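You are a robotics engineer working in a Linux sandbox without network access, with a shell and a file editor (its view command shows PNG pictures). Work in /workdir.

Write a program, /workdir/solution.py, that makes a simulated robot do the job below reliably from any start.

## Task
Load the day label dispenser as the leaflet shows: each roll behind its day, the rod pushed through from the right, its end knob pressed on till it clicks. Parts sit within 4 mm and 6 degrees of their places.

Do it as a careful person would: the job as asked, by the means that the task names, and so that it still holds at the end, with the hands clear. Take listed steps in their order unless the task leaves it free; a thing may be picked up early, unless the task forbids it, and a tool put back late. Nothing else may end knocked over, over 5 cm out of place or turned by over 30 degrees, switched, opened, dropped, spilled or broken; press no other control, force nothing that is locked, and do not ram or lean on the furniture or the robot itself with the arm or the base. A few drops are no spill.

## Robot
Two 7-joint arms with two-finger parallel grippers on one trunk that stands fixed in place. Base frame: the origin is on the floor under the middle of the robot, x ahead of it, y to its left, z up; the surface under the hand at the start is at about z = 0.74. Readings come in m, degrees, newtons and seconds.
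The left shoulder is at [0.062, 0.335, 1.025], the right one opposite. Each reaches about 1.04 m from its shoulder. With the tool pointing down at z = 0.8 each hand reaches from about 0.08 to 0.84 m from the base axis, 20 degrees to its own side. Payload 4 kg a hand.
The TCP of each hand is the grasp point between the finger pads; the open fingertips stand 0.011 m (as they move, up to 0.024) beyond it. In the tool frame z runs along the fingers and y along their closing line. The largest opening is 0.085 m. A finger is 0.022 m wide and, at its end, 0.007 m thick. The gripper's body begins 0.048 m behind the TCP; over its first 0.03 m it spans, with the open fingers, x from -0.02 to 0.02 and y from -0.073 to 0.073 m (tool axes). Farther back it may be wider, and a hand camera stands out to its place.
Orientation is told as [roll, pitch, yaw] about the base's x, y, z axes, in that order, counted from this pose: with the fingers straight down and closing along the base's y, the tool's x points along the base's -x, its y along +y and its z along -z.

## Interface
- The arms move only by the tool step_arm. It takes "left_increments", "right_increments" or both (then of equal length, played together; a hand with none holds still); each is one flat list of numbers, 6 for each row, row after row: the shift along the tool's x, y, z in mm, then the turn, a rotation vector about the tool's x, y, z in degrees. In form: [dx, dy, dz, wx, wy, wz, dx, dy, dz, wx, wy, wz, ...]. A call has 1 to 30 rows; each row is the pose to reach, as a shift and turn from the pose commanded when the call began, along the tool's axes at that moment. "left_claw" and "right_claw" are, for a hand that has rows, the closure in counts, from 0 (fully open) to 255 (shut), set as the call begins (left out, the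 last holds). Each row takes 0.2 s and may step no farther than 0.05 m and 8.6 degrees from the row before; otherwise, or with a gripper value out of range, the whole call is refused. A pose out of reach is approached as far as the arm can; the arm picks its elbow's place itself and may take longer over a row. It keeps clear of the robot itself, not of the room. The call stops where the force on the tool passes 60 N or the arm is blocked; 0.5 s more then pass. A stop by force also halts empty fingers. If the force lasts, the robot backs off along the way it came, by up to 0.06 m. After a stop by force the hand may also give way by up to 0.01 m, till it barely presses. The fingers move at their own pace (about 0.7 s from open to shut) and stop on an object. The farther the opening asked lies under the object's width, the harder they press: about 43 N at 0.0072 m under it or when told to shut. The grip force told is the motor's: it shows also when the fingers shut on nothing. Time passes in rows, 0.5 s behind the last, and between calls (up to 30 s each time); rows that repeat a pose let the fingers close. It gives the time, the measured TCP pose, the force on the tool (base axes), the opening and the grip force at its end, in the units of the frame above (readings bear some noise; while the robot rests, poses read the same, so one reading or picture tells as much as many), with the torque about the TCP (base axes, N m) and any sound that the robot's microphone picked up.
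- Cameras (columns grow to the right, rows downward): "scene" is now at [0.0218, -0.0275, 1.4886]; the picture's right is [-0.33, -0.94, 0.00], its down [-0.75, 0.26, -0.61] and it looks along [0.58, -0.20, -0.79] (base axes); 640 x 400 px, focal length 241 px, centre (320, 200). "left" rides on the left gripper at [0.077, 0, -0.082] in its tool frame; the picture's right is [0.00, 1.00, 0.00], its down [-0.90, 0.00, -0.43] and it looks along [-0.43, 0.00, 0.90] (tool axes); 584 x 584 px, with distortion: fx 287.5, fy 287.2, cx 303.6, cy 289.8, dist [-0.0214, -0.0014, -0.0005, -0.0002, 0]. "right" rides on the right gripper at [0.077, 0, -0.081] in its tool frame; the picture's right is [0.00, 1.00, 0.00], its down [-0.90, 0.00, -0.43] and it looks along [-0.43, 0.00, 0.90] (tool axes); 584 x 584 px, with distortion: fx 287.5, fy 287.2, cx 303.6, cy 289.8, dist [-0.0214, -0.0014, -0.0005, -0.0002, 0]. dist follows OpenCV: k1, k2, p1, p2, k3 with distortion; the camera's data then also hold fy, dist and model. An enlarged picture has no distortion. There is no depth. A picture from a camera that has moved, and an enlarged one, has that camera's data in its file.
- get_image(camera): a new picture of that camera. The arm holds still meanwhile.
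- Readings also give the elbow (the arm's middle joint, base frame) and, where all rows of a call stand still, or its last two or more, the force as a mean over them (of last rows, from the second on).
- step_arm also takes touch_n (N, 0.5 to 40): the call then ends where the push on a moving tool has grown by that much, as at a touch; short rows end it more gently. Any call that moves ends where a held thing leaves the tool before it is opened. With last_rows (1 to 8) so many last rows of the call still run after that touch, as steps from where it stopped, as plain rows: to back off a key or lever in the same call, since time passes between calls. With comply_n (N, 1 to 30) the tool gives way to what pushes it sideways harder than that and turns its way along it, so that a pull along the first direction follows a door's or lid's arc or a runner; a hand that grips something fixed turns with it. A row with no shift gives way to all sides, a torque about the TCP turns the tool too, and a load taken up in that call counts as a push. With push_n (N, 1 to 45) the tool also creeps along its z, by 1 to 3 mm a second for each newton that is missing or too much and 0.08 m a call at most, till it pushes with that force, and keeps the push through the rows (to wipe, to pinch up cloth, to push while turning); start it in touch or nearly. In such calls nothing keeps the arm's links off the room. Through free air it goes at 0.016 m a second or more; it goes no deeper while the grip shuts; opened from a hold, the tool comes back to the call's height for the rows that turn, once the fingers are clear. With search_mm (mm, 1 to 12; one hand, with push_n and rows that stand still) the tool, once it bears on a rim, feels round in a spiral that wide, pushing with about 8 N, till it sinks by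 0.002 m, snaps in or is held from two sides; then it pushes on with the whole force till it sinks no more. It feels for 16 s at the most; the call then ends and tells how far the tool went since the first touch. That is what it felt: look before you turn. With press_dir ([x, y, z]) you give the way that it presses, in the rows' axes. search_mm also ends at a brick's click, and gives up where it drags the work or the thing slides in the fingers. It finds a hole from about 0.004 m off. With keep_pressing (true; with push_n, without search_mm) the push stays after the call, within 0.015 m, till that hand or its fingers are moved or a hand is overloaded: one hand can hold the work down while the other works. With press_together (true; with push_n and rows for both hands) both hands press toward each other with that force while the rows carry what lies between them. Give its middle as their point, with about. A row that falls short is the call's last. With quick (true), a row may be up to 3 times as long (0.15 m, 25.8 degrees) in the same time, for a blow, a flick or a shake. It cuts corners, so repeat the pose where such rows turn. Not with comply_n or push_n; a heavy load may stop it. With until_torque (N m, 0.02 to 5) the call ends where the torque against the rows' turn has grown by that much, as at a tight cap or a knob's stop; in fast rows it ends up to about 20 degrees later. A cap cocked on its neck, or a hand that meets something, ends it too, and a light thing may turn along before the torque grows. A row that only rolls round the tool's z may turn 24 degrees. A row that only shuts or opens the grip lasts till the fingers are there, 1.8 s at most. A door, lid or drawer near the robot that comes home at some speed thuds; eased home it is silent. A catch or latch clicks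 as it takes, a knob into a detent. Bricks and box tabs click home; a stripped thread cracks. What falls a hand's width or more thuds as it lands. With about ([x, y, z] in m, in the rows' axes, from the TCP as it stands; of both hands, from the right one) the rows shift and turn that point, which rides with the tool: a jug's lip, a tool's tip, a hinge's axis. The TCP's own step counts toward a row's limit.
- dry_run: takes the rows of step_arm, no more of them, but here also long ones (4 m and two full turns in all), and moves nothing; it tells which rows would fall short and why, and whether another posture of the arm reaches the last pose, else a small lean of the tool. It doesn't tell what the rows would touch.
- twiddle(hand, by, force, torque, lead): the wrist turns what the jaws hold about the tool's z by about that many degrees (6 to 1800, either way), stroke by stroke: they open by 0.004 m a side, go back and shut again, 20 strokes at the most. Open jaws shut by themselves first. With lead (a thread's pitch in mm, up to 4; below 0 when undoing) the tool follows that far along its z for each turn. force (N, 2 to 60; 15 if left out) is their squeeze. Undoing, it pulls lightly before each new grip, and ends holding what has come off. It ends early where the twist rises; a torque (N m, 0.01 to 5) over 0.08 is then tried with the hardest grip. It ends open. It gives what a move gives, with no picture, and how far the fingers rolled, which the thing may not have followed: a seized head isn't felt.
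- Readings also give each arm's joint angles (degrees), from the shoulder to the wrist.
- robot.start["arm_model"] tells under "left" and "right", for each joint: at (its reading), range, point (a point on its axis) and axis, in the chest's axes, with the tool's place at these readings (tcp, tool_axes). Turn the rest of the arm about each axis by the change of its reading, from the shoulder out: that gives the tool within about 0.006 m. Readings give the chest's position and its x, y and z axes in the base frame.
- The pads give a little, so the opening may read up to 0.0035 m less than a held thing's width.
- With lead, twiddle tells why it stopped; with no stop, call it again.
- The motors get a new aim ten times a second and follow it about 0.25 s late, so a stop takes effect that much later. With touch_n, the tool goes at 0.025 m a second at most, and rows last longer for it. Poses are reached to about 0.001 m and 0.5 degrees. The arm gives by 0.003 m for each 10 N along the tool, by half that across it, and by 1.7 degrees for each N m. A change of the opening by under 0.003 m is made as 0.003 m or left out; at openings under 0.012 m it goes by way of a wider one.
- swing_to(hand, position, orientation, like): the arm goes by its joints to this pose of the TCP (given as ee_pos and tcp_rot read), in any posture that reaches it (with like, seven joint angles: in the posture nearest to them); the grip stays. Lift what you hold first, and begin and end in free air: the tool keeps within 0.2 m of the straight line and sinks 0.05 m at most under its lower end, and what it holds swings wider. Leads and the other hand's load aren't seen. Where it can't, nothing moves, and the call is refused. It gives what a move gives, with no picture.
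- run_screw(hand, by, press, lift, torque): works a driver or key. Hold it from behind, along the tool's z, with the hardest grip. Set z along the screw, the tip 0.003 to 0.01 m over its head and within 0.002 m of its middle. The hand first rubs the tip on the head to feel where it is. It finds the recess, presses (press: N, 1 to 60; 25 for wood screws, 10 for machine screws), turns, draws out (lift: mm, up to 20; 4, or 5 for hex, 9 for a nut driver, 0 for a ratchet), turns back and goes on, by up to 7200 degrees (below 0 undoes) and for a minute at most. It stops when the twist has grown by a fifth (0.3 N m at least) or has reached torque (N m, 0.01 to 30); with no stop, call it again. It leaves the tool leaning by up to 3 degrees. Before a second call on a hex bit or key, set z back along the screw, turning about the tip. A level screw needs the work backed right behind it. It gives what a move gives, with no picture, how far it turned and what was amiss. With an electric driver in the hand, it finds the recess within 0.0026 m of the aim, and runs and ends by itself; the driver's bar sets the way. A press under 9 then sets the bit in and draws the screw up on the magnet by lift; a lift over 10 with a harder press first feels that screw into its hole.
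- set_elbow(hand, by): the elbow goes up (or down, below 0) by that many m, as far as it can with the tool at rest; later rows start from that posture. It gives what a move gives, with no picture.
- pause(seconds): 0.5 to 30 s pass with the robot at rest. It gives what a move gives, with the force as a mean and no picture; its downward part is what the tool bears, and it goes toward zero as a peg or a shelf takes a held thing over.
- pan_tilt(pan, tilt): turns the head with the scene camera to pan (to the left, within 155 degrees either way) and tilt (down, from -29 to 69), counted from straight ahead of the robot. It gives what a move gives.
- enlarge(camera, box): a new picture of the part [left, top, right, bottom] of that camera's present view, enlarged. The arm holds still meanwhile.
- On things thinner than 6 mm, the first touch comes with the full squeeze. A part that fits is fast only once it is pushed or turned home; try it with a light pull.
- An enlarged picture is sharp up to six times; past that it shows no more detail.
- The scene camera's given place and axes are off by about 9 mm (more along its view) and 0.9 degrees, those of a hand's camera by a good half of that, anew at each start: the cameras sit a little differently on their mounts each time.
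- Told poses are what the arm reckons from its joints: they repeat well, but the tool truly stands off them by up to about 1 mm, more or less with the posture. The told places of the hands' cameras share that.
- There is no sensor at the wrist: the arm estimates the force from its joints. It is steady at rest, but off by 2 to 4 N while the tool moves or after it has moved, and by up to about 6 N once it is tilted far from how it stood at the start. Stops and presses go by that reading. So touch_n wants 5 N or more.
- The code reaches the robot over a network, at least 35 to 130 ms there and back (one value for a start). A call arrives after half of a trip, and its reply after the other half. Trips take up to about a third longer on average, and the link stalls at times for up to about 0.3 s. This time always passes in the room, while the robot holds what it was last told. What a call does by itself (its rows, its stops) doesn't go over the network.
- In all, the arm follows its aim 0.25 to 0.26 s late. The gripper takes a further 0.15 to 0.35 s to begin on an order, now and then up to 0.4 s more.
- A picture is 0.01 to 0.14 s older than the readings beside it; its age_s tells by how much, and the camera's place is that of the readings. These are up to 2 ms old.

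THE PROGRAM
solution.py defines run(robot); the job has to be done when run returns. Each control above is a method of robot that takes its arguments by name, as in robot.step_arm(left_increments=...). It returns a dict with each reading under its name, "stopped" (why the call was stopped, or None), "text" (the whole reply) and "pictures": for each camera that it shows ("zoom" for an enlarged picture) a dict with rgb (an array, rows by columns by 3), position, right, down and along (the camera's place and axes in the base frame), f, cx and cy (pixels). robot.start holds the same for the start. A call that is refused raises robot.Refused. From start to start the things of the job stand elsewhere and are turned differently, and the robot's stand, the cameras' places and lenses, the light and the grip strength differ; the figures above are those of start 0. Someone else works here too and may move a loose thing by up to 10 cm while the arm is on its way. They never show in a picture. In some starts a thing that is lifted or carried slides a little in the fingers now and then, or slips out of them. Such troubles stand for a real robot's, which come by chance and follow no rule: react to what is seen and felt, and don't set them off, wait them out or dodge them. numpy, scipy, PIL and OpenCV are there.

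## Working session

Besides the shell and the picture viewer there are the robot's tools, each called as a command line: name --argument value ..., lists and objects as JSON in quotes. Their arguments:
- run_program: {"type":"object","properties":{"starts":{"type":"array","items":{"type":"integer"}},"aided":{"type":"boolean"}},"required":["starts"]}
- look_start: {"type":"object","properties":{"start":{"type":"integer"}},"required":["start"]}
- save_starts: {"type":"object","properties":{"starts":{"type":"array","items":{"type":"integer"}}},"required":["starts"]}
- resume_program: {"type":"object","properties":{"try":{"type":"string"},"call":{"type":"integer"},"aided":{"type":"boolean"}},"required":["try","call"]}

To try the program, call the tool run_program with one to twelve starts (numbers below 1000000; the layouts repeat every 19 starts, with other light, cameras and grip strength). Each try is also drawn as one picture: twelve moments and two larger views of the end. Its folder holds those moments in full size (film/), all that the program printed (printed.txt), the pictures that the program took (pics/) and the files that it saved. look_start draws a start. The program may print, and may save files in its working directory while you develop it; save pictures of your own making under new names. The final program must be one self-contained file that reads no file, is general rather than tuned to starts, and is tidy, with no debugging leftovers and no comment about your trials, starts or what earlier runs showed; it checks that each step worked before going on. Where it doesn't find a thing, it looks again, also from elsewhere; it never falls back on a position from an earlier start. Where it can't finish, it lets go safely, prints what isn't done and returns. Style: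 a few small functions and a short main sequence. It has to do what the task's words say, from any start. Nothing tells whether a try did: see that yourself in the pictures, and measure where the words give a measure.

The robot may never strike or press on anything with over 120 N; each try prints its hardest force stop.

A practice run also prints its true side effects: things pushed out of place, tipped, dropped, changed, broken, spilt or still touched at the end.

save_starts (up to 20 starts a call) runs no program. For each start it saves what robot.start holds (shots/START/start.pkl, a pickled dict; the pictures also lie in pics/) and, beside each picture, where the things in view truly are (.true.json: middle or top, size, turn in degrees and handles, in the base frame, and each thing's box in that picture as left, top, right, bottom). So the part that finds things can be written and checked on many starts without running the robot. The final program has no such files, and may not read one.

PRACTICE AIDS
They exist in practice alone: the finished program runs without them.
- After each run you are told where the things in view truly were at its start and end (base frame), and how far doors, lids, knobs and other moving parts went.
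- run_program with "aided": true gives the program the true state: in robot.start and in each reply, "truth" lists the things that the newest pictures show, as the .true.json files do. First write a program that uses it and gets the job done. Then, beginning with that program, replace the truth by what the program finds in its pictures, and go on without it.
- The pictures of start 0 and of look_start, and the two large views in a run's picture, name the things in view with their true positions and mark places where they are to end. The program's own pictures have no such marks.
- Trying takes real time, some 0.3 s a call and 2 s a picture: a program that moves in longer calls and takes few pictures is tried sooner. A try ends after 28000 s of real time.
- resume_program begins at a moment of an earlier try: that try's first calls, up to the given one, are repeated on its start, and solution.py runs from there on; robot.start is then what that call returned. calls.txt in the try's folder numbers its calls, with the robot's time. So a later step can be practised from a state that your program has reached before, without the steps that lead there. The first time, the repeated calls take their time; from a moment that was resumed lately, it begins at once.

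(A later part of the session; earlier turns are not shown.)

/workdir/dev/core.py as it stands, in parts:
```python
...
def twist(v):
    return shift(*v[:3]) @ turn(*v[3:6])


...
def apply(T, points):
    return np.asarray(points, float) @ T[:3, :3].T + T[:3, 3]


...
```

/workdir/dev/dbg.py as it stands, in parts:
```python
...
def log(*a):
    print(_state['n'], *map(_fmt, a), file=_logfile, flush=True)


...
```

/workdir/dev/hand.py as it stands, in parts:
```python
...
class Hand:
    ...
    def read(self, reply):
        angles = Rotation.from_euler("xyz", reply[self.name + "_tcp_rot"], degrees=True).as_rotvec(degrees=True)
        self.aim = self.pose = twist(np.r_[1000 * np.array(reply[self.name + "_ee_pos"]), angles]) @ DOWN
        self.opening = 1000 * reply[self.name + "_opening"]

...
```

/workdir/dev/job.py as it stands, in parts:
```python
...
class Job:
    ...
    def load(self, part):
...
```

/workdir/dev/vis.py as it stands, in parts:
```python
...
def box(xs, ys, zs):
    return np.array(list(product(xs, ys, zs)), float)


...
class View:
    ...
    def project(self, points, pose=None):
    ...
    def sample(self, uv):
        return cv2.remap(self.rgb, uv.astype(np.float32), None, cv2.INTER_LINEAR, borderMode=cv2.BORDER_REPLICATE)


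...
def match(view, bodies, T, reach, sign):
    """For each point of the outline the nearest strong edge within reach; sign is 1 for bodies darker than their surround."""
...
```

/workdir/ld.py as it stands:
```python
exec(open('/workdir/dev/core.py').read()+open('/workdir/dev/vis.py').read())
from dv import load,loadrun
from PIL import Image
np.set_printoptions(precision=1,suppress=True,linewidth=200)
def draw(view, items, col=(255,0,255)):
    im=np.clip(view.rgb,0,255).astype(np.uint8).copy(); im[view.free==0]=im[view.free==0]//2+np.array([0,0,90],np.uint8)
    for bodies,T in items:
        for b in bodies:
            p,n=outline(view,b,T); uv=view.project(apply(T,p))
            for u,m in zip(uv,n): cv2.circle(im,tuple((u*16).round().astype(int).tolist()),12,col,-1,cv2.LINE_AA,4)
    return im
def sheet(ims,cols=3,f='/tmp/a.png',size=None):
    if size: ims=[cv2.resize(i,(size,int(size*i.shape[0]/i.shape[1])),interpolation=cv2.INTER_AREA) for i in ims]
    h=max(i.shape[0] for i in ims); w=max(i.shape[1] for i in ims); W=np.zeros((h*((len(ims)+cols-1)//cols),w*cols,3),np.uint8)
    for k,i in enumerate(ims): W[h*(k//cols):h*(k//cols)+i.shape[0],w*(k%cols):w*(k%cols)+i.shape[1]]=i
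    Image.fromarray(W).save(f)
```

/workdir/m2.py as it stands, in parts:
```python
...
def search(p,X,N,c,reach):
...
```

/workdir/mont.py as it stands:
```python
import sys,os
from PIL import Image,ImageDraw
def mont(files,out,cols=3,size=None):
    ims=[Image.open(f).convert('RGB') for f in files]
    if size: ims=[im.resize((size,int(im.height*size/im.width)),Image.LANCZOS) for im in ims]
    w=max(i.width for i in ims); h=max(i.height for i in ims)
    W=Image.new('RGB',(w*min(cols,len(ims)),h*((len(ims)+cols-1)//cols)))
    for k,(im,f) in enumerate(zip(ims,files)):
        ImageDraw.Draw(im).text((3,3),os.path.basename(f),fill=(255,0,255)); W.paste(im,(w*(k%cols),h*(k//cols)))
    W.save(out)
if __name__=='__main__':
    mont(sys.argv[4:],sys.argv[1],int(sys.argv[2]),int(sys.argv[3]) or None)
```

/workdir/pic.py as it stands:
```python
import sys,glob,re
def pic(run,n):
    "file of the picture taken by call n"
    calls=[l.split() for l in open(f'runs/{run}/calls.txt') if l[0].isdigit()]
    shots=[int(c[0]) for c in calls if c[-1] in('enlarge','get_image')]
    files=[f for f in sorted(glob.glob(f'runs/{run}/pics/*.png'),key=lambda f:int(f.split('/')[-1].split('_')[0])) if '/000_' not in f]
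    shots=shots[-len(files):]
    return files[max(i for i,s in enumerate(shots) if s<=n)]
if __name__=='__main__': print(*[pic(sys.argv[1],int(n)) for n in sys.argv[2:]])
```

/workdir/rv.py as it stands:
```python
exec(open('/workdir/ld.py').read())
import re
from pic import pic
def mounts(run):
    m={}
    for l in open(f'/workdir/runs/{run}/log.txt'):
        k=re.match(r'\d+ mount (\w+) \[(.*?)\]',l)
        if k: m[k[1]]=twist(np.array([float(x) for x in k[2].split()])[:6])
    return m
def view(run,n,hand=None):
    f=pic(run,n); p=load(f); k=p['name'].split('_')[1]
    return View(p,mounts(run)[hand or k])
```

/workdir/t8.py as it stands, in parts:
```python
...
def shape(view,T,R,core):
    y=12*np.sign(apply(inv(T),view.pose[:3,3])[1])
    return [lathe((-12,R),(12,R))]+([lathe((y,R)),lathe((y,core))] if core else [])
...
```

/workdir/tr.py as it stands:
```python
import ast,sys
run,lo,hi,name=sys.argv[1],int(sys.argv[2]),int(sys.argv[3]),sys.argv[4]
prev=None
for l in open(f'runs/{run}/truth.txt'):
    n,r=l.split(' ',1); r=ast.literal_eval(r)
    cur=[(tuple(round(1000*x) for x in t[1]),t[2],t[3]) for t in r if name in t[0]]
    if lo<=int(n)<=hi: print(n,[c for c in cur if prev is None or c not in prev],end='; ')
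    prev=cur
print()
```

```bash
cd /workdir; cat > lg.py <<'E'
"compact log: python lg.py run lo hi"
import sys,re
run=sys.argv[1]; lo=int(sys.argv[2]) if len(sys.argv)>2 else 0; hi=int(sys.argv[3]) if len(sys.argv)>3 else 10**6
skip=sys.argv[4].split(',') if len(sys.argv)>4 else []
def short(m):
    x=float(m[0]); return (f'{x:.0f}' if abs(x)>=3 else f'{x:.1f}').replace('-0.0','0').replace('0.0','0')
for l in open(f'runs/{run}/log.txt'):
    n,k=l.split()[:2]
    if not lo<=int(n)<=hi or k in skip or k in('mount','hop','sight','strip'): continue
    if k=='spot' and float(re.search(r' (\d\.\d\d) ',l)[1])<.7: continue
    l=re.sub(r'\[.*\]',lambda m:re.sub(r'-?\d+\.\d+',short,m[0]),l.rstrip())
    print(l.replace('divider','d').replace(' roll','').replace('; the commanded pose is now the measured one','')[:150])
E
python lg.py 023_start7 60 400 dividers,held,lower
```

```text
70 check d 1 1.00 [-0.1 0.6 -0.1 -0.1 0 0.3]
70 MOUNTED d 1 24
74 hover d 2 left 3 7.2 0.89 [585 -113 814 0 0 11] [1.1 2.8 0.2 0 0 -1.1]
76 reach d 2 [0.4 -0.3 0.5 0.1 0.1 -0.1]
77 grip 2.8
80 SOUND heard: thud
81 DROP d 2 3 13 [591 -74 908 -0.1 0.4 7]
83 check d 2 0.71 [-2.2 0.3 18 -0.4 0 0.7]
92 hover d 2 left 3 7.0 0.00 [593 -69 818 -0.3 9 12] [6 5 4 0.5 9 0.4]
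99 hover d 2 left 3 7.0 0.00 [593 -71 815 -2.0 2.5 12] [8 5 0.7 -1.7 2.7 0.8]
106 hover d 2 left 3 6.9 0.59 [576 -74 805 1.2 3 7] [4 4 -9 1.5 3 -4]
113 hover d 2 left 3 7.3 0.00 [600 -112 814 -0.2 8 11] [5 4 0.5 0.6 8 0.4]
119 hover d 2 right 3 105.9 1.00 [617 -279 814 0 0.8 11] [0.7 -0.1 0.4 0.1 0.8 -0.1]
121 reach d 2 [0.5 -0.4 0 0 0 0]
122 grip 2.8
125 TRUE d 2 off [-0.3 5 -4] at [600 75 881] -90.0 45 2.8
127 pass 190.0 65 False 0.66 [-1.1 -4 -8 4 -1.3 1.2]
129 reach d 2 [-0.1 0 0.7 -0.1 0.3 0.2]
130 grip 65.1
131 TRUE d 2 off [0.3 5 -5] at [601 75 880] -90.0 45 65.1
138 pass 190.0 3 False 0.91 [4 -1.8 2.4 0.3 -1.7 0.5]
140 reach d 2 [-0.3 0.1 0.1 0 0 0]
141 grip 2.8
148 pass 190.1 65 False 0.64 [-0.5 -0.9 0.9 -0.1 -0.4 0.8]
150 reach d 2 [-0.4 -0.2 0 0.2 0 -0.1]
151 grip 64.8
156 SOUND heard: thud
160 hover d 2 left 65 116.8 0.23 [596 56 910 7 146 78] [4 7 -0.1 -11 -0.5 0.8]
164 spot d 2 0.87 [628 -69 771 -67 63 -110]
166 study d 2 0.93 [628 -69 771 -67 63 -110]
168 hover d 2 left 65 129.6 0.71 [628 -69 770 -67 63 -110] [0.2 0.2 -0.1 0 0.1 0.1]
170 reach d 2 [-0.2 -0.1 0.5 -0.1 0 0]
171 grip 64.8
177 pass 200.5 3 False 0.80 [13 2.1 -0.6 -1.2 -2.1 -0.6]
179 reach d 2 [-0.1 -0.1 0.2 -0.2 -0.2 0.1]
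180 grip 3.2
187 pass 120.0 3 True 1.00 [3 0.4 2.3 -0.3 -1.9 1.4]
189 reach d 2 [0.2 0.3 0 -0.1 -0.3 -0.1]
190 grip 3.2
195 doubt 0.79 [-0.3 0.7 0 -0.7 0 0]
208 check d 2 0.97 [-0.6 0.2 0.8 -0.1 0 0.2]
208 MOUNTED d 2 138
212 hover d 3 left 3 16.5 0.99 [593 -154 814 0 0 11] [2.6 2.6 0.5 0 0 0.4]
214 reach d 3 [0.4 -0.2 0.8 0 0 -0.1]
215 grip 2.8
218 SOUND heard: thud
219 DROP d 3 5 14 [603 -44 908 -0.1 0 1.6]
221 check d 3 0.00 [-3 0.7 10 -0.9 0 -0.5]
230 hover d 3 left 3 6.9 0.00 [580 -70 812 0.5 -2.1 12] [1.2 6 -2.3 0.2 -2.1 0.2]
235 spot d 3 0.91 [587 61 740 -91 -10 10]
237 study d 3 0.78 [589 61 741 -93 0.9 20]
237 no grip d 3 [589 61 741 -93 0.9 20]
240 drag [0.5 0.6 -12 0 0.2 -0.1] [0.9 0.5 0]
241 dragged [45 -24 -7 -0.3 0.2 -0.1]
246 spot d 3 0.89 [602 64 747 21 -111 -119]
248 study d 3 0.81 [602 64 745 22 -115 -116]
250 hover d 3 left 65 107.5 0.80 [601 66 744 22 -117 -114] [-0.2 -1.4 1.4 2.0 0 -0.3]
252 reach d 3 [-0.2 -0.4 0.5 0 -0.1 -0.1]
253 grip 64.8
254 TRUE d 3 off [1.6 -4 0.9] at [612 36 761] -103.0 90 64.8
259 pass 191.2 3 False 0.96 [0.4 -1.7 0.6 -0.2 -0.1 0]
261 reach d 3 [0.3 -0.2 0.3 -0.1 0.2 0.1]
262 grip 2.8
269 pass 124.0 3 True 0.98 [-0.4 -0.1 -0.2 -0.1 -0.3 0.9]
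271 reach d 3 [0.4 -0.3 0.1 -0.2 0.1 0.1]
272 grip 3.2
277 doubt 0.83 [0 0.7 0 -0.6 0 0]
290 check d 3 1.00 [-1.0 0.5 -0.8 0.1 0 0]
290 MOUNTED d 3 82
294 hover d 4 left 3 25.9 1.00 [600 -194 814 0 0 11] [1.1 4 0.3 0 0 -0.1]
296 reach d 4 [-0.1 -0.2 -0.4 -0.2 -0.1 0]
297 grip 2.8
298 TRUE d 4 off [0.8 -0.7 -17] at [601 -195 789] -79.0 0 2.8
301 DROP d 4 4 14 [603 -121 908 0.1 0.1 5]
303 check d 4 0.00 [-2.4 -2.2 18 0.4 0 0.7]
312 hover d 4 left 3 13.5 0.00 [602 -150 815 1.7 3 9] [6 -4 0.7 2.0 3 -2.6]
319 hover d 4 left 3 16.5 0.00 [599 -148 803 -0.6 -0.3 11] [-2.3 -1.8 -11 -0.7 -0.3 -0.1]
326 hover d 4 left 3 16.6 0.00 [603 -150 816 0.1 5 12] [8 6 1.9 0.7 5 0.4]
331 spot d 4 0.87 [620 62 737 -91 11 -11]
333 study d 4 0.92 [622 59 744 -84 12 -11]
336 hover d 4 left 65 130.8 0.84 [621 62 744 -92 14 -9] [-1.2 0.3 2.4 -8 -0.2 1.0]
338 hover d 4 left 65 110.7 0.86 [621 62 742 -94 13 -10] [0.5 2.4 0.1 -2.0 0.3 -1.5]
340 hover d 4 left 65 111.6 0.81 [622 62 738 -102 13 -12] [1.0 4 1.0 -8 1.2 -2.1]
342 hover d 4 left 65 109.9 0.86 [622 62 737 -102 12 -13] [0.1 0.7 0.1 -0.3 -0.2 -1.5]
344 hover d 4 left 65 110.3 0.76 [622 62 738 -102 13 -12] [0 -1.0 -0.1 0.4 0.2 1.4]
346 hover d 4 left 65 109.9 0.87 [622 62 737 -101 12 -13] [-0.2 1.1 0.3 0.8 -0.3 -1.1]
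```

```bash
cd /workdir && python lg.py 023_start124 60 400 dividers,held,lower,reach,grip | tail -42; echo; python lg.py 023_start125 60 400 dividers,held,lower,reach,grip | tail -32
```

```text
170 study d 2 0.46 [724 -438 755 113 -75 84]
179 hover d 2 right 3 5.7 1.00 [595 -359 816 0.1 2.9 -4] [4 0.1 2.0 0 2.9 -0.1]
186 doubt 1.00 [0.3 -0.3 0 -0.2 0 0]
198 check d 2 1.00 [-0.5 0.2 -0.1 0 0 -0.1]
198 MOUNTED d 2 95
202 hover d 3 right 3 5.8 1.00 [596 -274 814 0 0 -4] [0 1.1 0.2 0 0 -0.3]
218 check d 3 0.97 [0.3 -0.1 0 0 0 -0.2]
218 MOUNTED d 3 20
222 hover d 4 right 3 5.7 0.92 [594 -316 814 0 0 -4] [0.6 2.0 -0.3 0 0 -0.4]
229 DROP d 4 4 13 [598 -242 908 -0.1 -0.2 -2.7]
231 check d 4 0.57 [-4 4 17 -1.6 0 0.9]
235 spot d 4 0.89 [607 -160 762 -21 -117 -124]
237 study d 4 0.80 [608 -162 769 9 118 134]
239 hover d 4 right 65 114.3 0.86 [607 -161 765 4 124 127] [1.4 -4 -0.2 6 1.1 -4]
248 pass 92.4 3 True 1.00 [-2.0 0.4 -4 0.1 -4 0.1]
259 doubt 0.75 [1.1 0.8 0 0 0 0]
272 check d 4 0.97 [-0.3 -0.6 -0.1 0.1 0 0]
272 MOUNTED d 4 54
277 hover d 5 right 3 5.7 0.83 [588 -399 814 0 0 -4] [-0.4 2.2 0.6 0 0 -0.2]
293 check d 5 1.00 [-0.2 0.2 0.1 -0.1 0 -0.1]
293 MOUNTED d 5 21
311 spot d 6 0.85 [757 -35 736 80 -47 -46]
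318 study d 6 0.86 [756 -39 738 85 -52 -41]
320 hover d 6 right 65 158.8 0.86 [756 -41 742 85 -45 -48] [1.4 3 0.1 -5 -0.2 -7]
327 drag [1.5 -0.6 -5 0.1 0 0.2] [0 -1.0 0]
328 dragged [4 48 -4 0.3 0.4 0.2]
336 hover d 6 right 3 5.9 0.68 [607 -192 812 -1.9 -0.2 -4] [6 7 -2.6 -1.9 -0.3 -0.2]
346 hover d 6 right 3 18.0 0.58 [605 -190 816 -1.1 -2.9 -3] [-4 5 1.7 -1.1 -2.9 0.6]
351 hover d 6 right 3 18.0 0.59 [619 -191 812 -0.3 8 -3] [8 4 -2.3 -0.5 8 0.7]
356 hover d 6 right 3 18.1 0.57 [610 -190 816 -1.1 -0.5 -4] [-2.3 4 2.5 -1.0 -0.6 0.2]
361 hover d 6 right 3 6.1 0.59 [607 -168 814 0.4 -4 -4] [-2.6 2.0 0.3 0.5 -4 -0.1]
366 hover d 6 right 3 6.1 0.63 [610 -168 808 -0.1 0 -4] [0 -1.2 -5 -0.1 0 -0.2]
375 spot d 6 0.87 [758 -80 742 -50 -90 94]
377 study d 6 0.88 [758 -82 739 -42 -100 81]
377 no grip d 6 [758 -82 739 -42 -100 81]
379 drag [1.6 -0.3 -6 -0.1 -0.1 -0.1] [0.1 -1.0 0]
380 dragged [9 47 -5 0.2 0.2 -0.1]
387 spot d 6 0.97 [765 -124 741 82 -44 -45]
389 study d 6 0.92 [766 -124 741 84 -42 -46]
389 no grip d 6 [766 -124 741 84 -42 -46]
391 drag [2.0 -0.4 -4 0.1 0.2 -0.1] [-0.4 -0.9 0]
392 dragged [-16 42 -7 0.4 0.7 0]

63 check d 1 0.00 [-4 -1.4 10 0.1 0 0.9]
68 spot d 1 0.94 [587 53 739 0.4 -127 -126]
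70 study d 1 0.84 [586 54 739 -9 130 120]
73 hover d 1 left 65 138.2 0.77 [587 54 740 0.8 -128 -125] [-0.9 1.5 0.5 -4 -1.1 6]
83 pass 159.5 3 True 1.00 [-0.2 -0.3 -7 0.7 -4 -0.8]
97 doubt 0.97 [-0.1 -0.9 0 0 0 0]
113 check d 1 0.94 [1.0 -0.1 -0.3 0 0 0.1]
113 MOUNTED d 1 67
118 hover d 2 left 3 6.9 0.78 [541 -118 814 0 0 -26] [-0.6 -0.9 0.2 0 0 0.2]
125 DROP d 2 2 13 [541 -117 907 0.1 0.1 -26]
127 check d 2 0.00 [-4 -1.3 18 0 0 0.7]
132 spot d 2 0.84 [546 -7 742 -108 12 -8]
134 study d 2 0.82 [547 -7 743 -110 11 -9]
136 hover d 2 right 65 111.7 0.86 [547 -7 746 -105 12 -9] [0.2 -3 -1.0 5 0.1 0.7]
145 pass 121.7 3 True 0.96 [1.8 2.3 -1.7 -3 2.0 0.4]
156 doubt 0.93 [0.1 0.5 0 -0.3 0 0]
168 check d 2 0.97 [-0.1 0.1 -0.2 -0.1 0 0.1]
168 MOUNTED d 2 55
172 hover d 3 left 3 7.1 0.88 [523 -155 814 0 0 -26] [-0.2 -0.5 0.1 0 0 0.1]
191 seek D 1.00 [634 304 741 -0.6 -0.6 -11]
195 doubt 0.94 [-0.4 -0.9 0 0.1 0 0]
207 check d 3 0.96 [0.8 -0.1 -0.4 0 0 -0.1]
207 MOUNTED d 3 39
211 hover d 4 left 3 7.2 0.70 [505 -194 814 0 0 -26] [-1.2 -0.4 0 0 0 -0.3]
218 hover d 4 left 3 7.3 0.91 [504 -194 813 -1.3 0.7 -26] [-6 -0.4 -1.1 -1.4 0.4 -0.3]
220 hover d 4 left 3 8.7 0.94 [504 -193 814 -1.3 1.5 -26] [0.3 0.2 1.0 -0.1 0.7 -0.1]
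222 hover d 4 left 3 9.1 0.91 [506 -194 816 -0.9 3 -26] [0.8 0.3 1.8 0 1.6 0]
224 hover d 4 left 3 8.8 0.95 [505 -193 817 -1.2 1.1 -26] [-0.5 0.1 0.9 0.2 -1.9 0.3]
226 hover d 4 left 3 8.8 0.97 [506 -193 817 -0.9 2.7 -26] [0.6 0.1 0.6 -0.1 1.6 -0.1]
228 hover d 4 left 3 8.8 0.98 [505 -193 819 -1.2 0.8 -26] [-0.8 0.1 1.3 0.2 -1.9 0.2]
230 hover d 4 left 3 8.6 0.95 [506 -193 817 -0.5 4 -26] [1.1 0.1 -1.2 0.1 2.8 -0.1]
232 hover d 4 left 3 8.5 0.98 [505 -193 818 -1.1 0.5 -26] [-1.2 -0.2 0.9 0.1 -3 0]
```

```bash
cd /workdir && python lg.py 023_start126 60 400 dividers,held,lower,grip | tail -38; echo; python lg.py 023_start127 60 1500 dividers,held,lower,reach,grip,spot | grep -E "DROP|MOUNTED|STOP|SOUND" | head -40
```

```text
70 check d 1 0.99 [1.0 0.1 0.1 -0.1 0 -0.1]
70 MOUNTED d 1 24
74 hover d 2 left 3 25.9 1.00 [650 -148 814 0 0 14] [0.5 -0.2 -0.1 0 0 0.2]
76 reach d 2 [0.2 -0.1 0.1 -0.1 -0.1 0.1]
81 DROP d 2 6 12 [692 2.0 909 0 -0.1 10]
83 check d 2 0.00 [-2.8 2.7 17 -1.6 0 2.5]
90 hover d 2 left 3 16.6 1.00 [640 -107 814 -0.1 -0.2 14] [0 0.6 -0.3 -0.2 -0.2 0]
92 reach d 2 [0.4 -0.2 0.6 0.2 0.1 0.3]
97 doubt 0.89 [-0.4 -0.1 0 -0.4 0 0]
109 check d 2 0.99 [0.6 0.5 -0.5 -0.1 0 0]
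109 MOUNTED d 2 39
113 hover d 3 left 3 44.2 0.96 [660 -189 814 0 0 14] [0.8 0.3 -0.2 0 0 -0.1]
115 reach d 3 [0.5 -0.2 -0.1 0.1 0 0]
132 check d 3 0.99 [0 0.4 -0.4 -0.1 0 0]
132 MOUNTED d 3 23
137 hover d 4 right 3 48.5 0.94 [669 -230 813 0 0 14] [-0.2 0.4 -0.8 0 0 0.1]
139 reach d 4 [0.3 0.7 -0.2 0.1 0 0]
144 DROP d 4 8 13 [717 -18 907 -0.6 0 8]
146 check d 4 0.48 [-4 4 16 -4 0 -0.1]
154 hover d 4 left 3 19.4 0.00 [646 -65 820 -2.5 3 14] [3 2.2 6 -2.1 3 0.3]
161 hover d 4 left 3 19.3 0.00 [644 -66 808 -1.9 7 14] [10 2.3 -6 -1.0 7 0.1]
168 hover d 4 left 3 22.6 0.74 [652 -108 811 -1.5 6 14] [8 2.4 -2.5 -0.8 6 0.3]
170 reach d 4 [0.4 -0.8 0.3 -0.1 0 0]
180 hover d 4 left 3 35.0 0.00 [652 -149 816 1.8 -4 14] [-0.3 4 2.2 1.3 -4 0]
188 hover d 4 right 3 48.5 0.00 [664 -190 812 0.3 -3 14] [7 1.9 -1.7 0 -3 0.2]
192 spot d 4 0.89 [622 106 739 -94 -28 18]
194 study d 4 0.77 [622 104 743 -92 -31 16]
197 hover d 4 left 65 129.8 0.74 [623 104 743 -92 -28 18] [1.5 0 -0.3 1.9 0.2 4]
199 reach d 4 [1.4 -1.1 -6 -0.1 -0.2 0.2]
202 drag [-0.5 -0.6 -2.8 -0.3 0.3 -0.2] [-0.8 0.5 0]
203 dragged [-40 -26 5 -0.2 0.6 0]
208 spot d 4 0.93 [620 106 743 -91 -29 17]
210 study d 4 0.82 [620 105 743 -92 -31 16]
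212 hover d 4 left 65 130.5 0.90 [620 107 742 -93 -28 18] [0.5 0.8 1.8 0.1 0.3 3]
214 hover d 4 left 65 136.7 0.87 [621 106 743 -91 -29 17] [-0.3 -0.5 -1.7 1.1 -0.2 -1.9]
216 hover d 4 left 65 137.5 0.75 [621 106 743 -92 -27 18] [0.1 -0.2 -0.1 0.5 0.2 2.2]

73 DROP d 1 2 11 [507 -104 908 0 0 -2.4]
104 MOUNTED d 1 46
115 DROP d 2 8 12 [553 34 908 -0.2 0.2 10]
477 SOUND heard: thud
658 MOUNTED d 2 554
855 MOUNTED d 3 197
865 SOUND heard: thud
866 DROP d 4 4 13 [517 -200 908 -0.2 0.1 1.0]
1398 MOUNTED d 4 543
1409 DROP d 5 8 13 [560 -91 908 0 0 8]
```

```bash
cd /workdir && python tr.py 023_start125 160 200 'label dispenser'; python lg.py 023_start125 168 196; sed -n 170,190p runs/023_start125/calls.txt | tr '\n' ';'; echo; python lg.py 023_start127 115 330 dividers,held,lower,grip,spot | head -50
```

```text
168 []; 170 []; 172 []; 178 []; 179 []; 187 [((625, 306, 768), -101.0, 0)]; 189 []; 191 []; 193 []; 195 []; 197 []; 
168 check d 2 0.97 [-0.1 0.1 -0.2 -0.1 0 0.1]
168 MOUNTED d 2 55
172 hover d 3 left 3 7.1 0.88 [523 -155 814 0 0 -26] [-0.2 -0.5 0.1 0 0 0.1]
174 reach d 3 [0.1 0 0.3 0.1 0 0.2]
175 grip 3.0
179 held d 3 0.98 3.0 [0.6 0.2 0 0.1 0 0]
185 lower d 3 6.0 [0.4 -1.2 6 0.1 0 -0.2]
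191 seek D 1.00 [634 304 741 -0.6 -0.6 -11]
195 doubt 0.94 [-0.4 -0.9 0 0.1 0 0]
170 319.5 s enlarge;171 323.5 s step_arm;172 323.6 s enlarge;173 324.6 s step_arm;174 326.6 s step_arm;175 328.0 s step_arm;176 329.2 s step_arm;177 330.0 s step_arm;178 330.1 s enlarge;179 330.4 s enlarge;180 336.0 s step_arm;181 337.4 s step_arm;182 338.2 s step_arm;183 340.0 s step_arm;184 341.7 s step_arm;185 342.9 s step_arm;186 344.7 s step_arm;187 344.8 s enlarge;188 346.7 s step_arm;189 346.8 s enlarge;190 349.2 s step_arm;
115 DROP d 2 8 12 [553 34 908 -0.2 0.2 10]
117 check d 2 0.76 [-3 2.3 24 0 0 -0.9]
126 study d 2 0.84 [526 -4 752 -81 17 -30]
129 hover d 2 right 65 127.9 0.83 [526 -4 750 -84 18 -29] [-0.2 2.3 -1.0 -2.4 -0.1 0.4]
131 reach d 2 [0.9 0.1 -0.4 0 -0.1 -0.2]
136 drag [0 -0.6 -4 0.3 -0.3 0] [-0.9 -0.4 0]
137 dragged [-43 20 2.4 0.6 0.1 0.1]
144 study d 2 0.93 [526 -6 751 21 102 113]
146 hover d 2 right 65 137.6 0.79 [527 -6 750 22 104 112] [0.2 -1.6 0.1 2.0 0.1 0.4]
148 reach d 2 [0.2 0.2 -0.4 0 -0.1 0.1]
155 pass 91.0 3 True 1.00 [-1.4 -1.2 1.5 0.3 -1.0 -0.5]
157 reach d 2 [-0.7 -0.2 0.6 0.1 -0.1 0.2]
164 TRUE d 2 off [-0.4 -0.8 5] at [573 104 872] -76.0 5 2.9
166 doubt 0.47 [-6 0.9 0 -0.6 0 0]
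210 doubt 0.68 [-1.0 -0.5 0 0.4 0 0]
258 doubt 0.80 [8 0.3 0 0.1 0 0]
262 TRUE d 2 off [-6 -2.6 1.7] at [562 107 826] -76.0 0 2.9
307 check d 2 0.44 [-3 4 15 -2.1 0 1.0]
311 hover d 2 left 3 51.5 0.50 [588 46 901 -48 -14 6] [-1.3 -0.3 -9 -2.6 -6 1.2]
317 study d 2 0.72 [550 58 769 -34 -116 105]
325 study d 2 0.88 [697 -3 746 -86 96 -86]
328 hover d 2 left 65 138.3 0.66 [696 -2.7 748 -80 93 -87] [0.3 -1.9 -1.3 5 0.1 3]
330 reach d 2 [0.4 -0.3 0.9 0.1 0.1 0.2]
```

```bash
cd /workdir && ls runs/023_start125/film runs/023_start125 | head -40; grep -E "^1[78][0-9] " runs/023_start125/log.txt | cut -c1-170; python mont.py /tmp/a.png 4 380 $(python pic.py 023_start125 178 179 187 189)
```

```text
runs/023_start125:
calls.txt
film
film.png
log.txt
pics
printed.txt
solution.py
state046.pkl
state113.pkl
state168.pkl
state207.pkl
truth.txt

runs/023_start125/film:
00_0s.png
01_30s.png
02_74s.png
03_93s.png
04_114s.png
05_136s.png
06_176s.png
07_208s.png
08_247s.png
09_290s.png
10_360s.png
11_415s.png
170 sight left 1.00 [601.4 179.8 740.5 0.00 0.00 -9.9]
172 hover divider 3 left 3 7.1 0.88 [523.3 -155.3 814.3 0.00 0.00 -25.8] [-0.16 -0.54 0.08 0.00 0.00 0.15]
174 reach divider 3 [0.06 0.03 0.30 0.10 0.00 0.20]
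175 grip 3.0
178 strip 1.00 [0.22 -0.34 0.03 0.00 0.00 0.02]
179 held divider 3 0.98 3.0 [0.60 0.21 0.00 0.05 0.00 -0.00]
183 hop [0 0] 0.68
185 lower divider 3 6.0 [0.37 -1.21 6.0 0.15 -0.00 -0.16]
187 strip 0.13 [5.2 -4.0 0.02 0.00 0.00 -1.04]
189 sight left 0.43 [610.1 183.1 740.5 0.00 0.00 -11.0]
```

View /tmp/a.png

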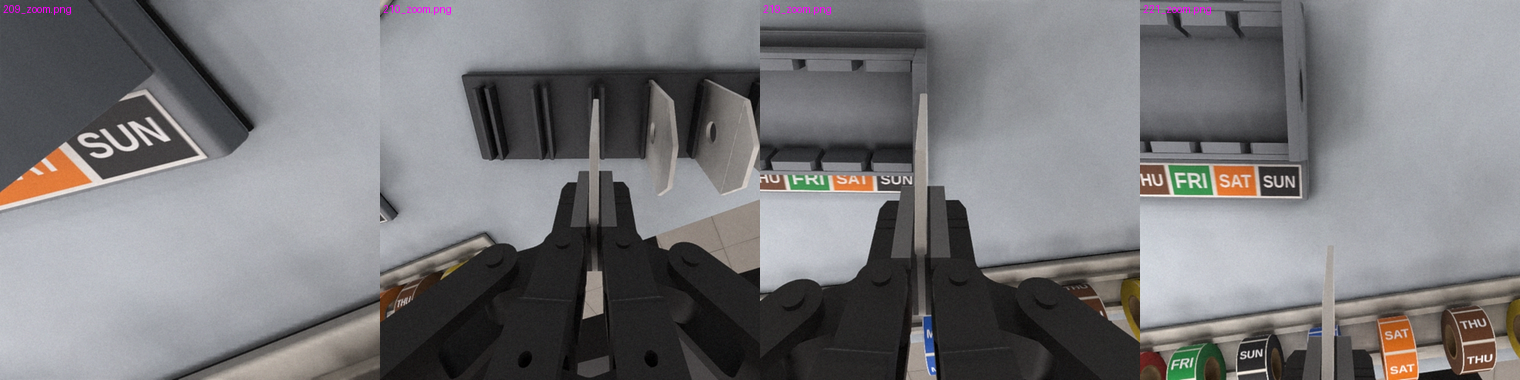

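```bash
cd /workdir && cat > solution.py <<'E'
def run(robot):
    print(robot.start['stopped']); print(robot.start['text'][:900])
E
```

```text
(no output)
```

resume_program --try "023_start125" --call 177

```text
start 125: the program ran to its end; ended at 330 s after 0 calls; force stops 0; side effects: day divider3 is still touched; picture: runs/024_start125/film.png
truly, at the start (base frame, m): label dispenser middle [0.592, 0.182, 0.768], turned -100.0 degrees; roll divider middle [0.561, -0.079, 0.786], turned -116.0 degrees; roll divider middle [0.542, -0.117, 0.786], turned -116.0 degrees; roll divider middle [0.524, -0.154, 0.786], turned -116.0 degrees; roll divider middle [0.505, -0.192, 0.786], turned -116.0 degrees; roll divider middle [0.487, -0.23, 0.786], turned -116.0 degrees; roll divider middle [0.468, -0.268, 0.786], turned -116.0 degrees; monday label roll middle [0.428, 0.215, 0.773], turned 0.0 degrees; tuesday label roll middle [0.425, 0.047, 0.773], turned 0.0 degrees; wednesday label roll middle [0.431, 0.382, 0.773], turned 0.0 degrees; thursday label roll middle [0.426, 0.103, 0.773], turned 0.0 degrees; friday label roll middle [0.43, 0.326, 0.773], turned 0.0 degrees; saturday label roll middle [0.427, 0.159, 0.773], turned 0.0 degrees; sunday label roll middle [0.429, 0.271, 0.773], turned 0.0 degrees; dispenser rod middle [0.694, -0.127, 0.767], turned -170.0 degrees; end knob middle [0.685, 0.414, 0.76], turned 3.0 degrees
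truly, at the end (base frame, m): label dispenser middle [0.592, 0.182, 0.768], turned -100.0 degrees; roll divider middle [0.616, 0.256, 0.788], turned -100.0 degrees; roll divider middle [0.61, 0.226, 0.788], turned -100.0 degrees; roll divider middle [0.505, -0.193, 0.786], turned -116.0 degrees; roll divider middle [0.486, -0.231, 0.786], turned -116.0 degrees; roll divider middle [0.468, -0.269, 0.786], turned -116.0 degrees; monday label roll middle [0.428, 0.215, 0.773], turned 0.0 degrees; tuesday label roll middle [0.425, 0.047, 0.773], turned 0.0 degrees; wednesday label roll middle [0.431, 0.382, 0.773], turned 0.0 degrees; thursday label roll middle [0.426, 0.103, 0.773], turned 0.0 degrees; friday label roll middle [0.43, 0.326, 0.773], turned 0.0 degrees; saturday label roll middle [0.427, 0.159, 0.773], turned 0.0 degrees; sunday label roll middle [0.429, 0.271, 0.773], turned 0.0 degrees; dispenser rod middle [0.694, -0.127, 0.767], turned -170.0 degrees; end knob middle [0.685, 0.414, 0.76], turned 3.0 degrees; divider stand middle [0.514, -0.174, 0.751], turned -116.0 degrees
None
clock: 330.0
left_ee_pos: [0.5222, -0.156, 0.8628]
left_tcp_rot: [-0.2, -0.1, 154.0]
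left_wrist_force: [-0.4, 1.1, -1.4]
left_wrist_torque: [-0.18, 0.13, 0.08]
left_opening: 0.003
left_gripper_force: 30.5
left_joint angles: [66.3, 79.5, 101.4, 43.7, 89.3, -105.5, -175.6]
left_elbow: [0.2389, -0.0451, 1.095]
left hand out of reach, approached as far as the arm can: row 1 (row 1: joint 7 at its end (1 is at the shoulder); short by 0.006 m and 0.0 degrees)
right_ee_pos: [0.3805, -0.4402, 0.9795]
right_tcp_rot: [0.0, 0.0, -179.8]
right_wrist_force: [0.1, 0.1, 3.4]
right_wrist_torque: [-0.15, -0.03, 0.08]
right_opening: 0.0733
right_gripper_force: 0.0
right_joint angles: [-50.3, 11.7, -36.7, 109.2, 7.9, 61.7, 10.6]
right_elbow: [0.1071, -0.3969, 1.4381]
left joints allow a turn about the tool's z of: [350.0, 0.0]
chest position: [-0.0001, 0.0001, 1.0248]
chest axes: [[1.0, 0.0, 0.0], [0.0, 1.
```

```bash
cd /workdir && grep -E "^(15[5-9]|1[67][0-9]|20[0-9]|21[0-9]|25[0-9]|26[0-9]) " runs/023_start127/log.txt | cut -c1-130 | grep -v "hop.*[1-9]\]"; python mont.py /tmp/a.png 4 400 $(python pic.py 023_start127 155 164 166 168 210 212 258 260)
```

```text
155 pass 91.0 3 True 1.00 [-1.39 -1.22 1.46 0.27 -1.02 -0.50]
157 reach divider 2 [-0.68 -0.25 0.58 0.07 -0.07 0.16]
158 grip 2.9
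163 sight left 0.97 [579.1 65.5 739.4 0.00 0.00 14.2]
164 TRUE divider 2 off [-0.42 -0.81 4.6] at [573.0 104.0 872.0] -76.0 5 2.9
165 strip 0.98 [0.45 -0.91 -0.23 0.00 0.00 -0.24]
166 doubt 0.47 [-5.7 0.86 0.00 -0.61 -0.00 0.00]
168 held divider 2 0.83 2.9 [2.9 -0.02 3.8 0.02 6.0 0.01]
169 held divider 2 0.55 2.9 [-0.90 0.71 0.00 -0.42 -0.00 -0.00]
173 hop [0 0] 28.5
175 hop [0 -1.30] 28.6
177 hop [0 1.30] 28.3
179 hop [-1.30 0] 28.0
204 hop [-2.6 0] 5.1
206 strip 0.79 [-0.27 -0.21 -0.08 0.00 0.00 0.05]
208 sight left 0.92 [579.3 65.5 739.4 0.00 0.00 14.2]
210 doubt 0.68 [-1.00 -0.47 0.00 0.36 -0.00 0.00]
212 held divider 2 0.90 2.9 [0.79 -0.01 0.13 0.03 0.70 0.04]
213 held divider 2 0.70 2.9 [-1.10 -0.46 -0.00 0.30 -0.00 0.00]
218 hop [0 0] 4.4
252 hop [-2.6 0] 5.1
254 strip 0.93 [-0.65 0.21 0.21 0.00 0.00 0.04]
256 sight left 0.97 [579.5 65.4 739.2 0.00 0.00 14.2]
258 doubt 0.80 [8.0 0.28 0.00 0.08 0.00 -0.00]
260 held divider 2 0.83 2.9 [0.53 -0.01 -0.73 0.03 -0.18 0.02]
261 held divider 2 0.77 2.9 [7.1 0.26 0.00 0.06 0.00 0.00]
262 TRUE divider 2 off [-6.3 -2.6 1.7] at [562.0 107.0 826.0] -76.0 0 2.9
266 hop [0 0] 7.0
269 hop [0 -1.30] 7.3
```

View /tmp/a.png

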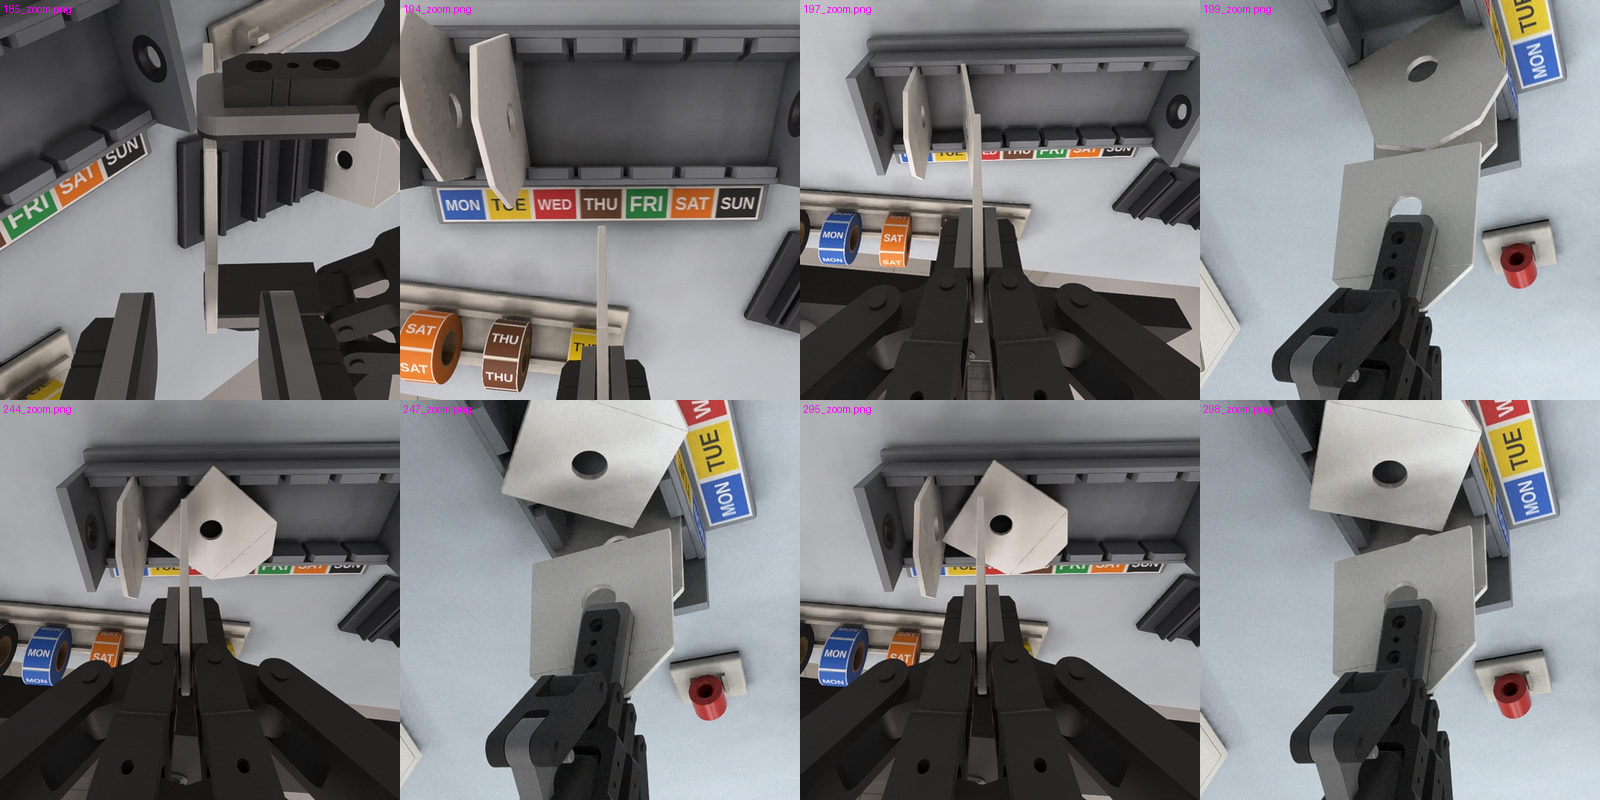

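```bash
cd /workdir && cat > t18.py <<'E'
exec(open('/workdir/rv.py').read())
for run in ('023_start7','023_start124','023_start126'):
    calls=[l.split() for l in open(f'runs/{run}/calls.txt')]
    out=[]
    for i,c in enumerate(calls):
        if c[-1]=='get_image' and calls[i+1][-1]=='enlarge':
            n=int(c[0]); w=view(run,n); z=view(run,n+1,load(pic(run,n))['name'].split('_')[1])
            g=np.stack(np.meshgrid(np.arange(20,z.size[0]-20,20.),np.arange(20,z.size[1]-20,20.)),-1)
            P=apply(z.pose,np.dstack([(g-z.centre)/z.f*400,np.full(g.shape[:2],400)]))
            out.append(f"{z.sample(g).mean()/w.sample(w.project(P)).mean():.2f}/{np.percentile(w.rgb,80):.0f}")
    print(run,*out[:16])
# face brightness of true and false dividers at the hover
for run in ('023_start7','023_start124','023_start126','023_start125'):
    o=[]
    for l in open(f'runs/{run}/log.txt'):
        m=re.match(r'(\d+) hover divider \d (\w+) 3 \S+ (\S+) \[(.*?)\]',l)
        if m:
            v=view(run,int(m[1]),m[2]); T=twist(np.array([float(x) for x in m[4].split()]))
            f=v.sample(v.project(apply(T,box((-25,-13,13,25),[0],(-55,-40,-27,-14))))[None])[0]
            o.append(f"{m[1]}:{m[3]}:{np.median(f):.0f}/{np.percentile(v.rgb,80):.0f}/{np.percentile(v.rgb,95):.0f}")
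    print(run,*o[:14])
E
python t18.py
```

```text
023_start7 1.03/191 1.17/178 0.90/207 0.94/207 1.10/180 0.96/194 1.05/193 0.98/200 1.02/192 0.97/203 0.94/186 0.97/192 1.15/178 0.96/205 0.86/212
023_start124 0.97/195 0.85/203 0.94/198 0.98/209 1.15/195 0.98/203 0.98/173 1.14/178 1.18/185 0.92/197 0.98/186 0.99/214 1.15/194 1.03/181 0.91/220 0.93/205
023_start126 1.02/151 0.91/161 1.14/137 0.94/158 0.92/157 1.06/147 0.86/161 0.99/152 0.97/171 1.01/149
023_start7 54:0.96:147/156/169 74:0.89:147/149/168 92:0.00:23/154/168 99:0.00:52/171/185 106:0.59:52/164/177 113:0.00:32/152/171 119:1.00:191/207/218 212:0.99:136/120/138 230:0.00:20/161/168 294:1.00:168/145/169 312:0.00:30/134/160 319:0.00:12/152/179 326:0.00:16/148/179
023_start124 53:0.93:160/179/190 108:0.93:185/203/227 179:1.00:160/170/203 202:1.00:175/193/220 222:0.92:172/196/217 277:0.83:171/201/219 336:0.68:59/198/208 346:0.58:60/191/198 351:0.59:59/195/203 356:0.57:58/188/195 361:0.59:163/198/209 366:0.63:149/190/202
023_start126 54:0.92:131/142/150 74:1.00:129/115/136 90:1.00:126/117/134 113:0.96:146/139/154 137:0.94:152/139/165 154:0.00:37/135/143 161:0.00:39/134/142 168:0.74:42/115/135 180:0.00:6/124/142 188:0.00:25/127/154
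023_start125 54:0.82:140/152/165 118:0.78:149/160/181 172:0.88:149/154/171 211:0.70:137/148/159 218:0.91:152/158/170 220:0.94:153/158/168 222:0.91:147/151/162 224:0.95:151/156/167 226:0.97:152/156/167 228:0.98:139/144/153 230:0.95:165/168/179 232:0.98:154/158/168
```

```bash
cd /workdir; ls; wc -l dev/*.py; cat mk.sh; cat ed.py
```

```text
__pycache__
cal4.pkl
cal4b.pkl
col.py
dev
dv.py
ed.py
g0.py
g1.py
g2.py
g3.py
jumps.py
lane.py
lay.py
ld.py
lg.py
lib0.py
m1.py
m2.py
m3.py
mk.sh
mont.py
old
pic.py
pics
reach.py
runs
rv.py
shots
solution.py
sp.py
start0
t.py
t1.py
t10.py
t11.py
t12.py
t13.py
t14.py
t15.py
t16.py
t17.py
t18.py
t2.py
t3.py
t4.py
t5.py
t6.py
t7.py
t8.py
t9.py
tab.py
top.py
tr.py
   79 dev/core.py
   90 dev/dbg.py
   38 dev/drop.py
  249 dev/hand.py
  517 dev/job.py
  150 dev/job0.py
   11 dev/t.py
  316 dev/vis.py
 1450 total
cd /workdir; cat dev/core.py dev/vis.py dev/hand.py dev/job.py dev/dbg.py $1 > solution.py; python -m py_compile solution.py && wc -l solution.py
J='/workdir/dev/job.py'; H='/workdir/dev/hand.py'; V='/workdir/dev/vis.py'; C='/workdir/dev/core.py'; G='/workdir/dev/dbg.py'
def sub(f,a,b):
    s=open(f).read(); assert s.count(a)==1,(f,s.count(a),a); open(f,'w').write(s.replace(a,b))
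def span(f,a,b,new):
    s=open(f).read(); i=s.index(a); j=s.index(b,i) if b else len(s); open(f,'w').write(s[:i]+new+s[j:])
```

```bash
cd /workdir; cat dev/core.py
```

```text
"""Loads the day label dispenser: dividers, rolls, rod, end knob.

Lengths are in mm, angles in degrees, poses are 4 x 4 matrices. The dispenser's frame lies on the table under the middle
of the rod, with x away from the day strip and y toward Monday. Every round part has its axis along its own y.
"""
from contextlib import suppress
from copy import copy
from dataclasses import dataclass
from itertools import product

import cv2
import numpy as np
from numpy.linalg import inv, norm
from scipy.ndimage import gaussian_filter1d, map_coordinates
from scipy.optimize import least_squares
from scipy.spatial import ConvexHull
from scipy.spatial.transform import Rotation

TABLE = 740.0
DOWN = np.diag([-1.0, 1.0, -1.0, 1.0])


class Unfinished(Exception):
    """The job can't go on."""


class Slipped(Exception):
    """A part has left the fingers."""


# ---------------------------------------------------------------- poses

def shift(x=0.0, y=0.0, z=0.0):
    T = np.eye(4)
    T[:3, 3] = x, y, z
    return T


def turn(x=0.0, y=0.0, z=0.0):
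    T = np.eye(4)
    T[:3, :3] = Rotation.from_rotvec([x, y, z], degrees=True).as_matrix()
    return T


def twist(v):
    return shift(*v[:3]) @ turn(*v[3:6])


def untwist(T):
    return np.r_[T[:3, 3], Rotation.from_matrix(T[:3, :3]).as_rotvec(degrees=True)]


def apply(T, points):
    return np.asarray(points, float) @ T[:3, :3].T + T[:3, 3]


def heading(T):
    return np.degrees(np.arctan2(-T[0, 1], T[1, 1]))


def apart(A, B):
    return norm(A[:3, 3] - B[:3, 3])


def unit(v):
    return v / norm(v)


def between(a, b):
    return np.degrees(np.arccos(np.clip(unit(a) @ unit(b), -1, 1)))


def forward(T):
    return T if abs(heading(T)) < 90 else T @ turn(z=180)


def upright(T):
    """T rolled about its y till its z is uppermost."""
    return T @ turn(y=np.degrees(np.arctan2(T[2, 0], T[2, 2])))
```

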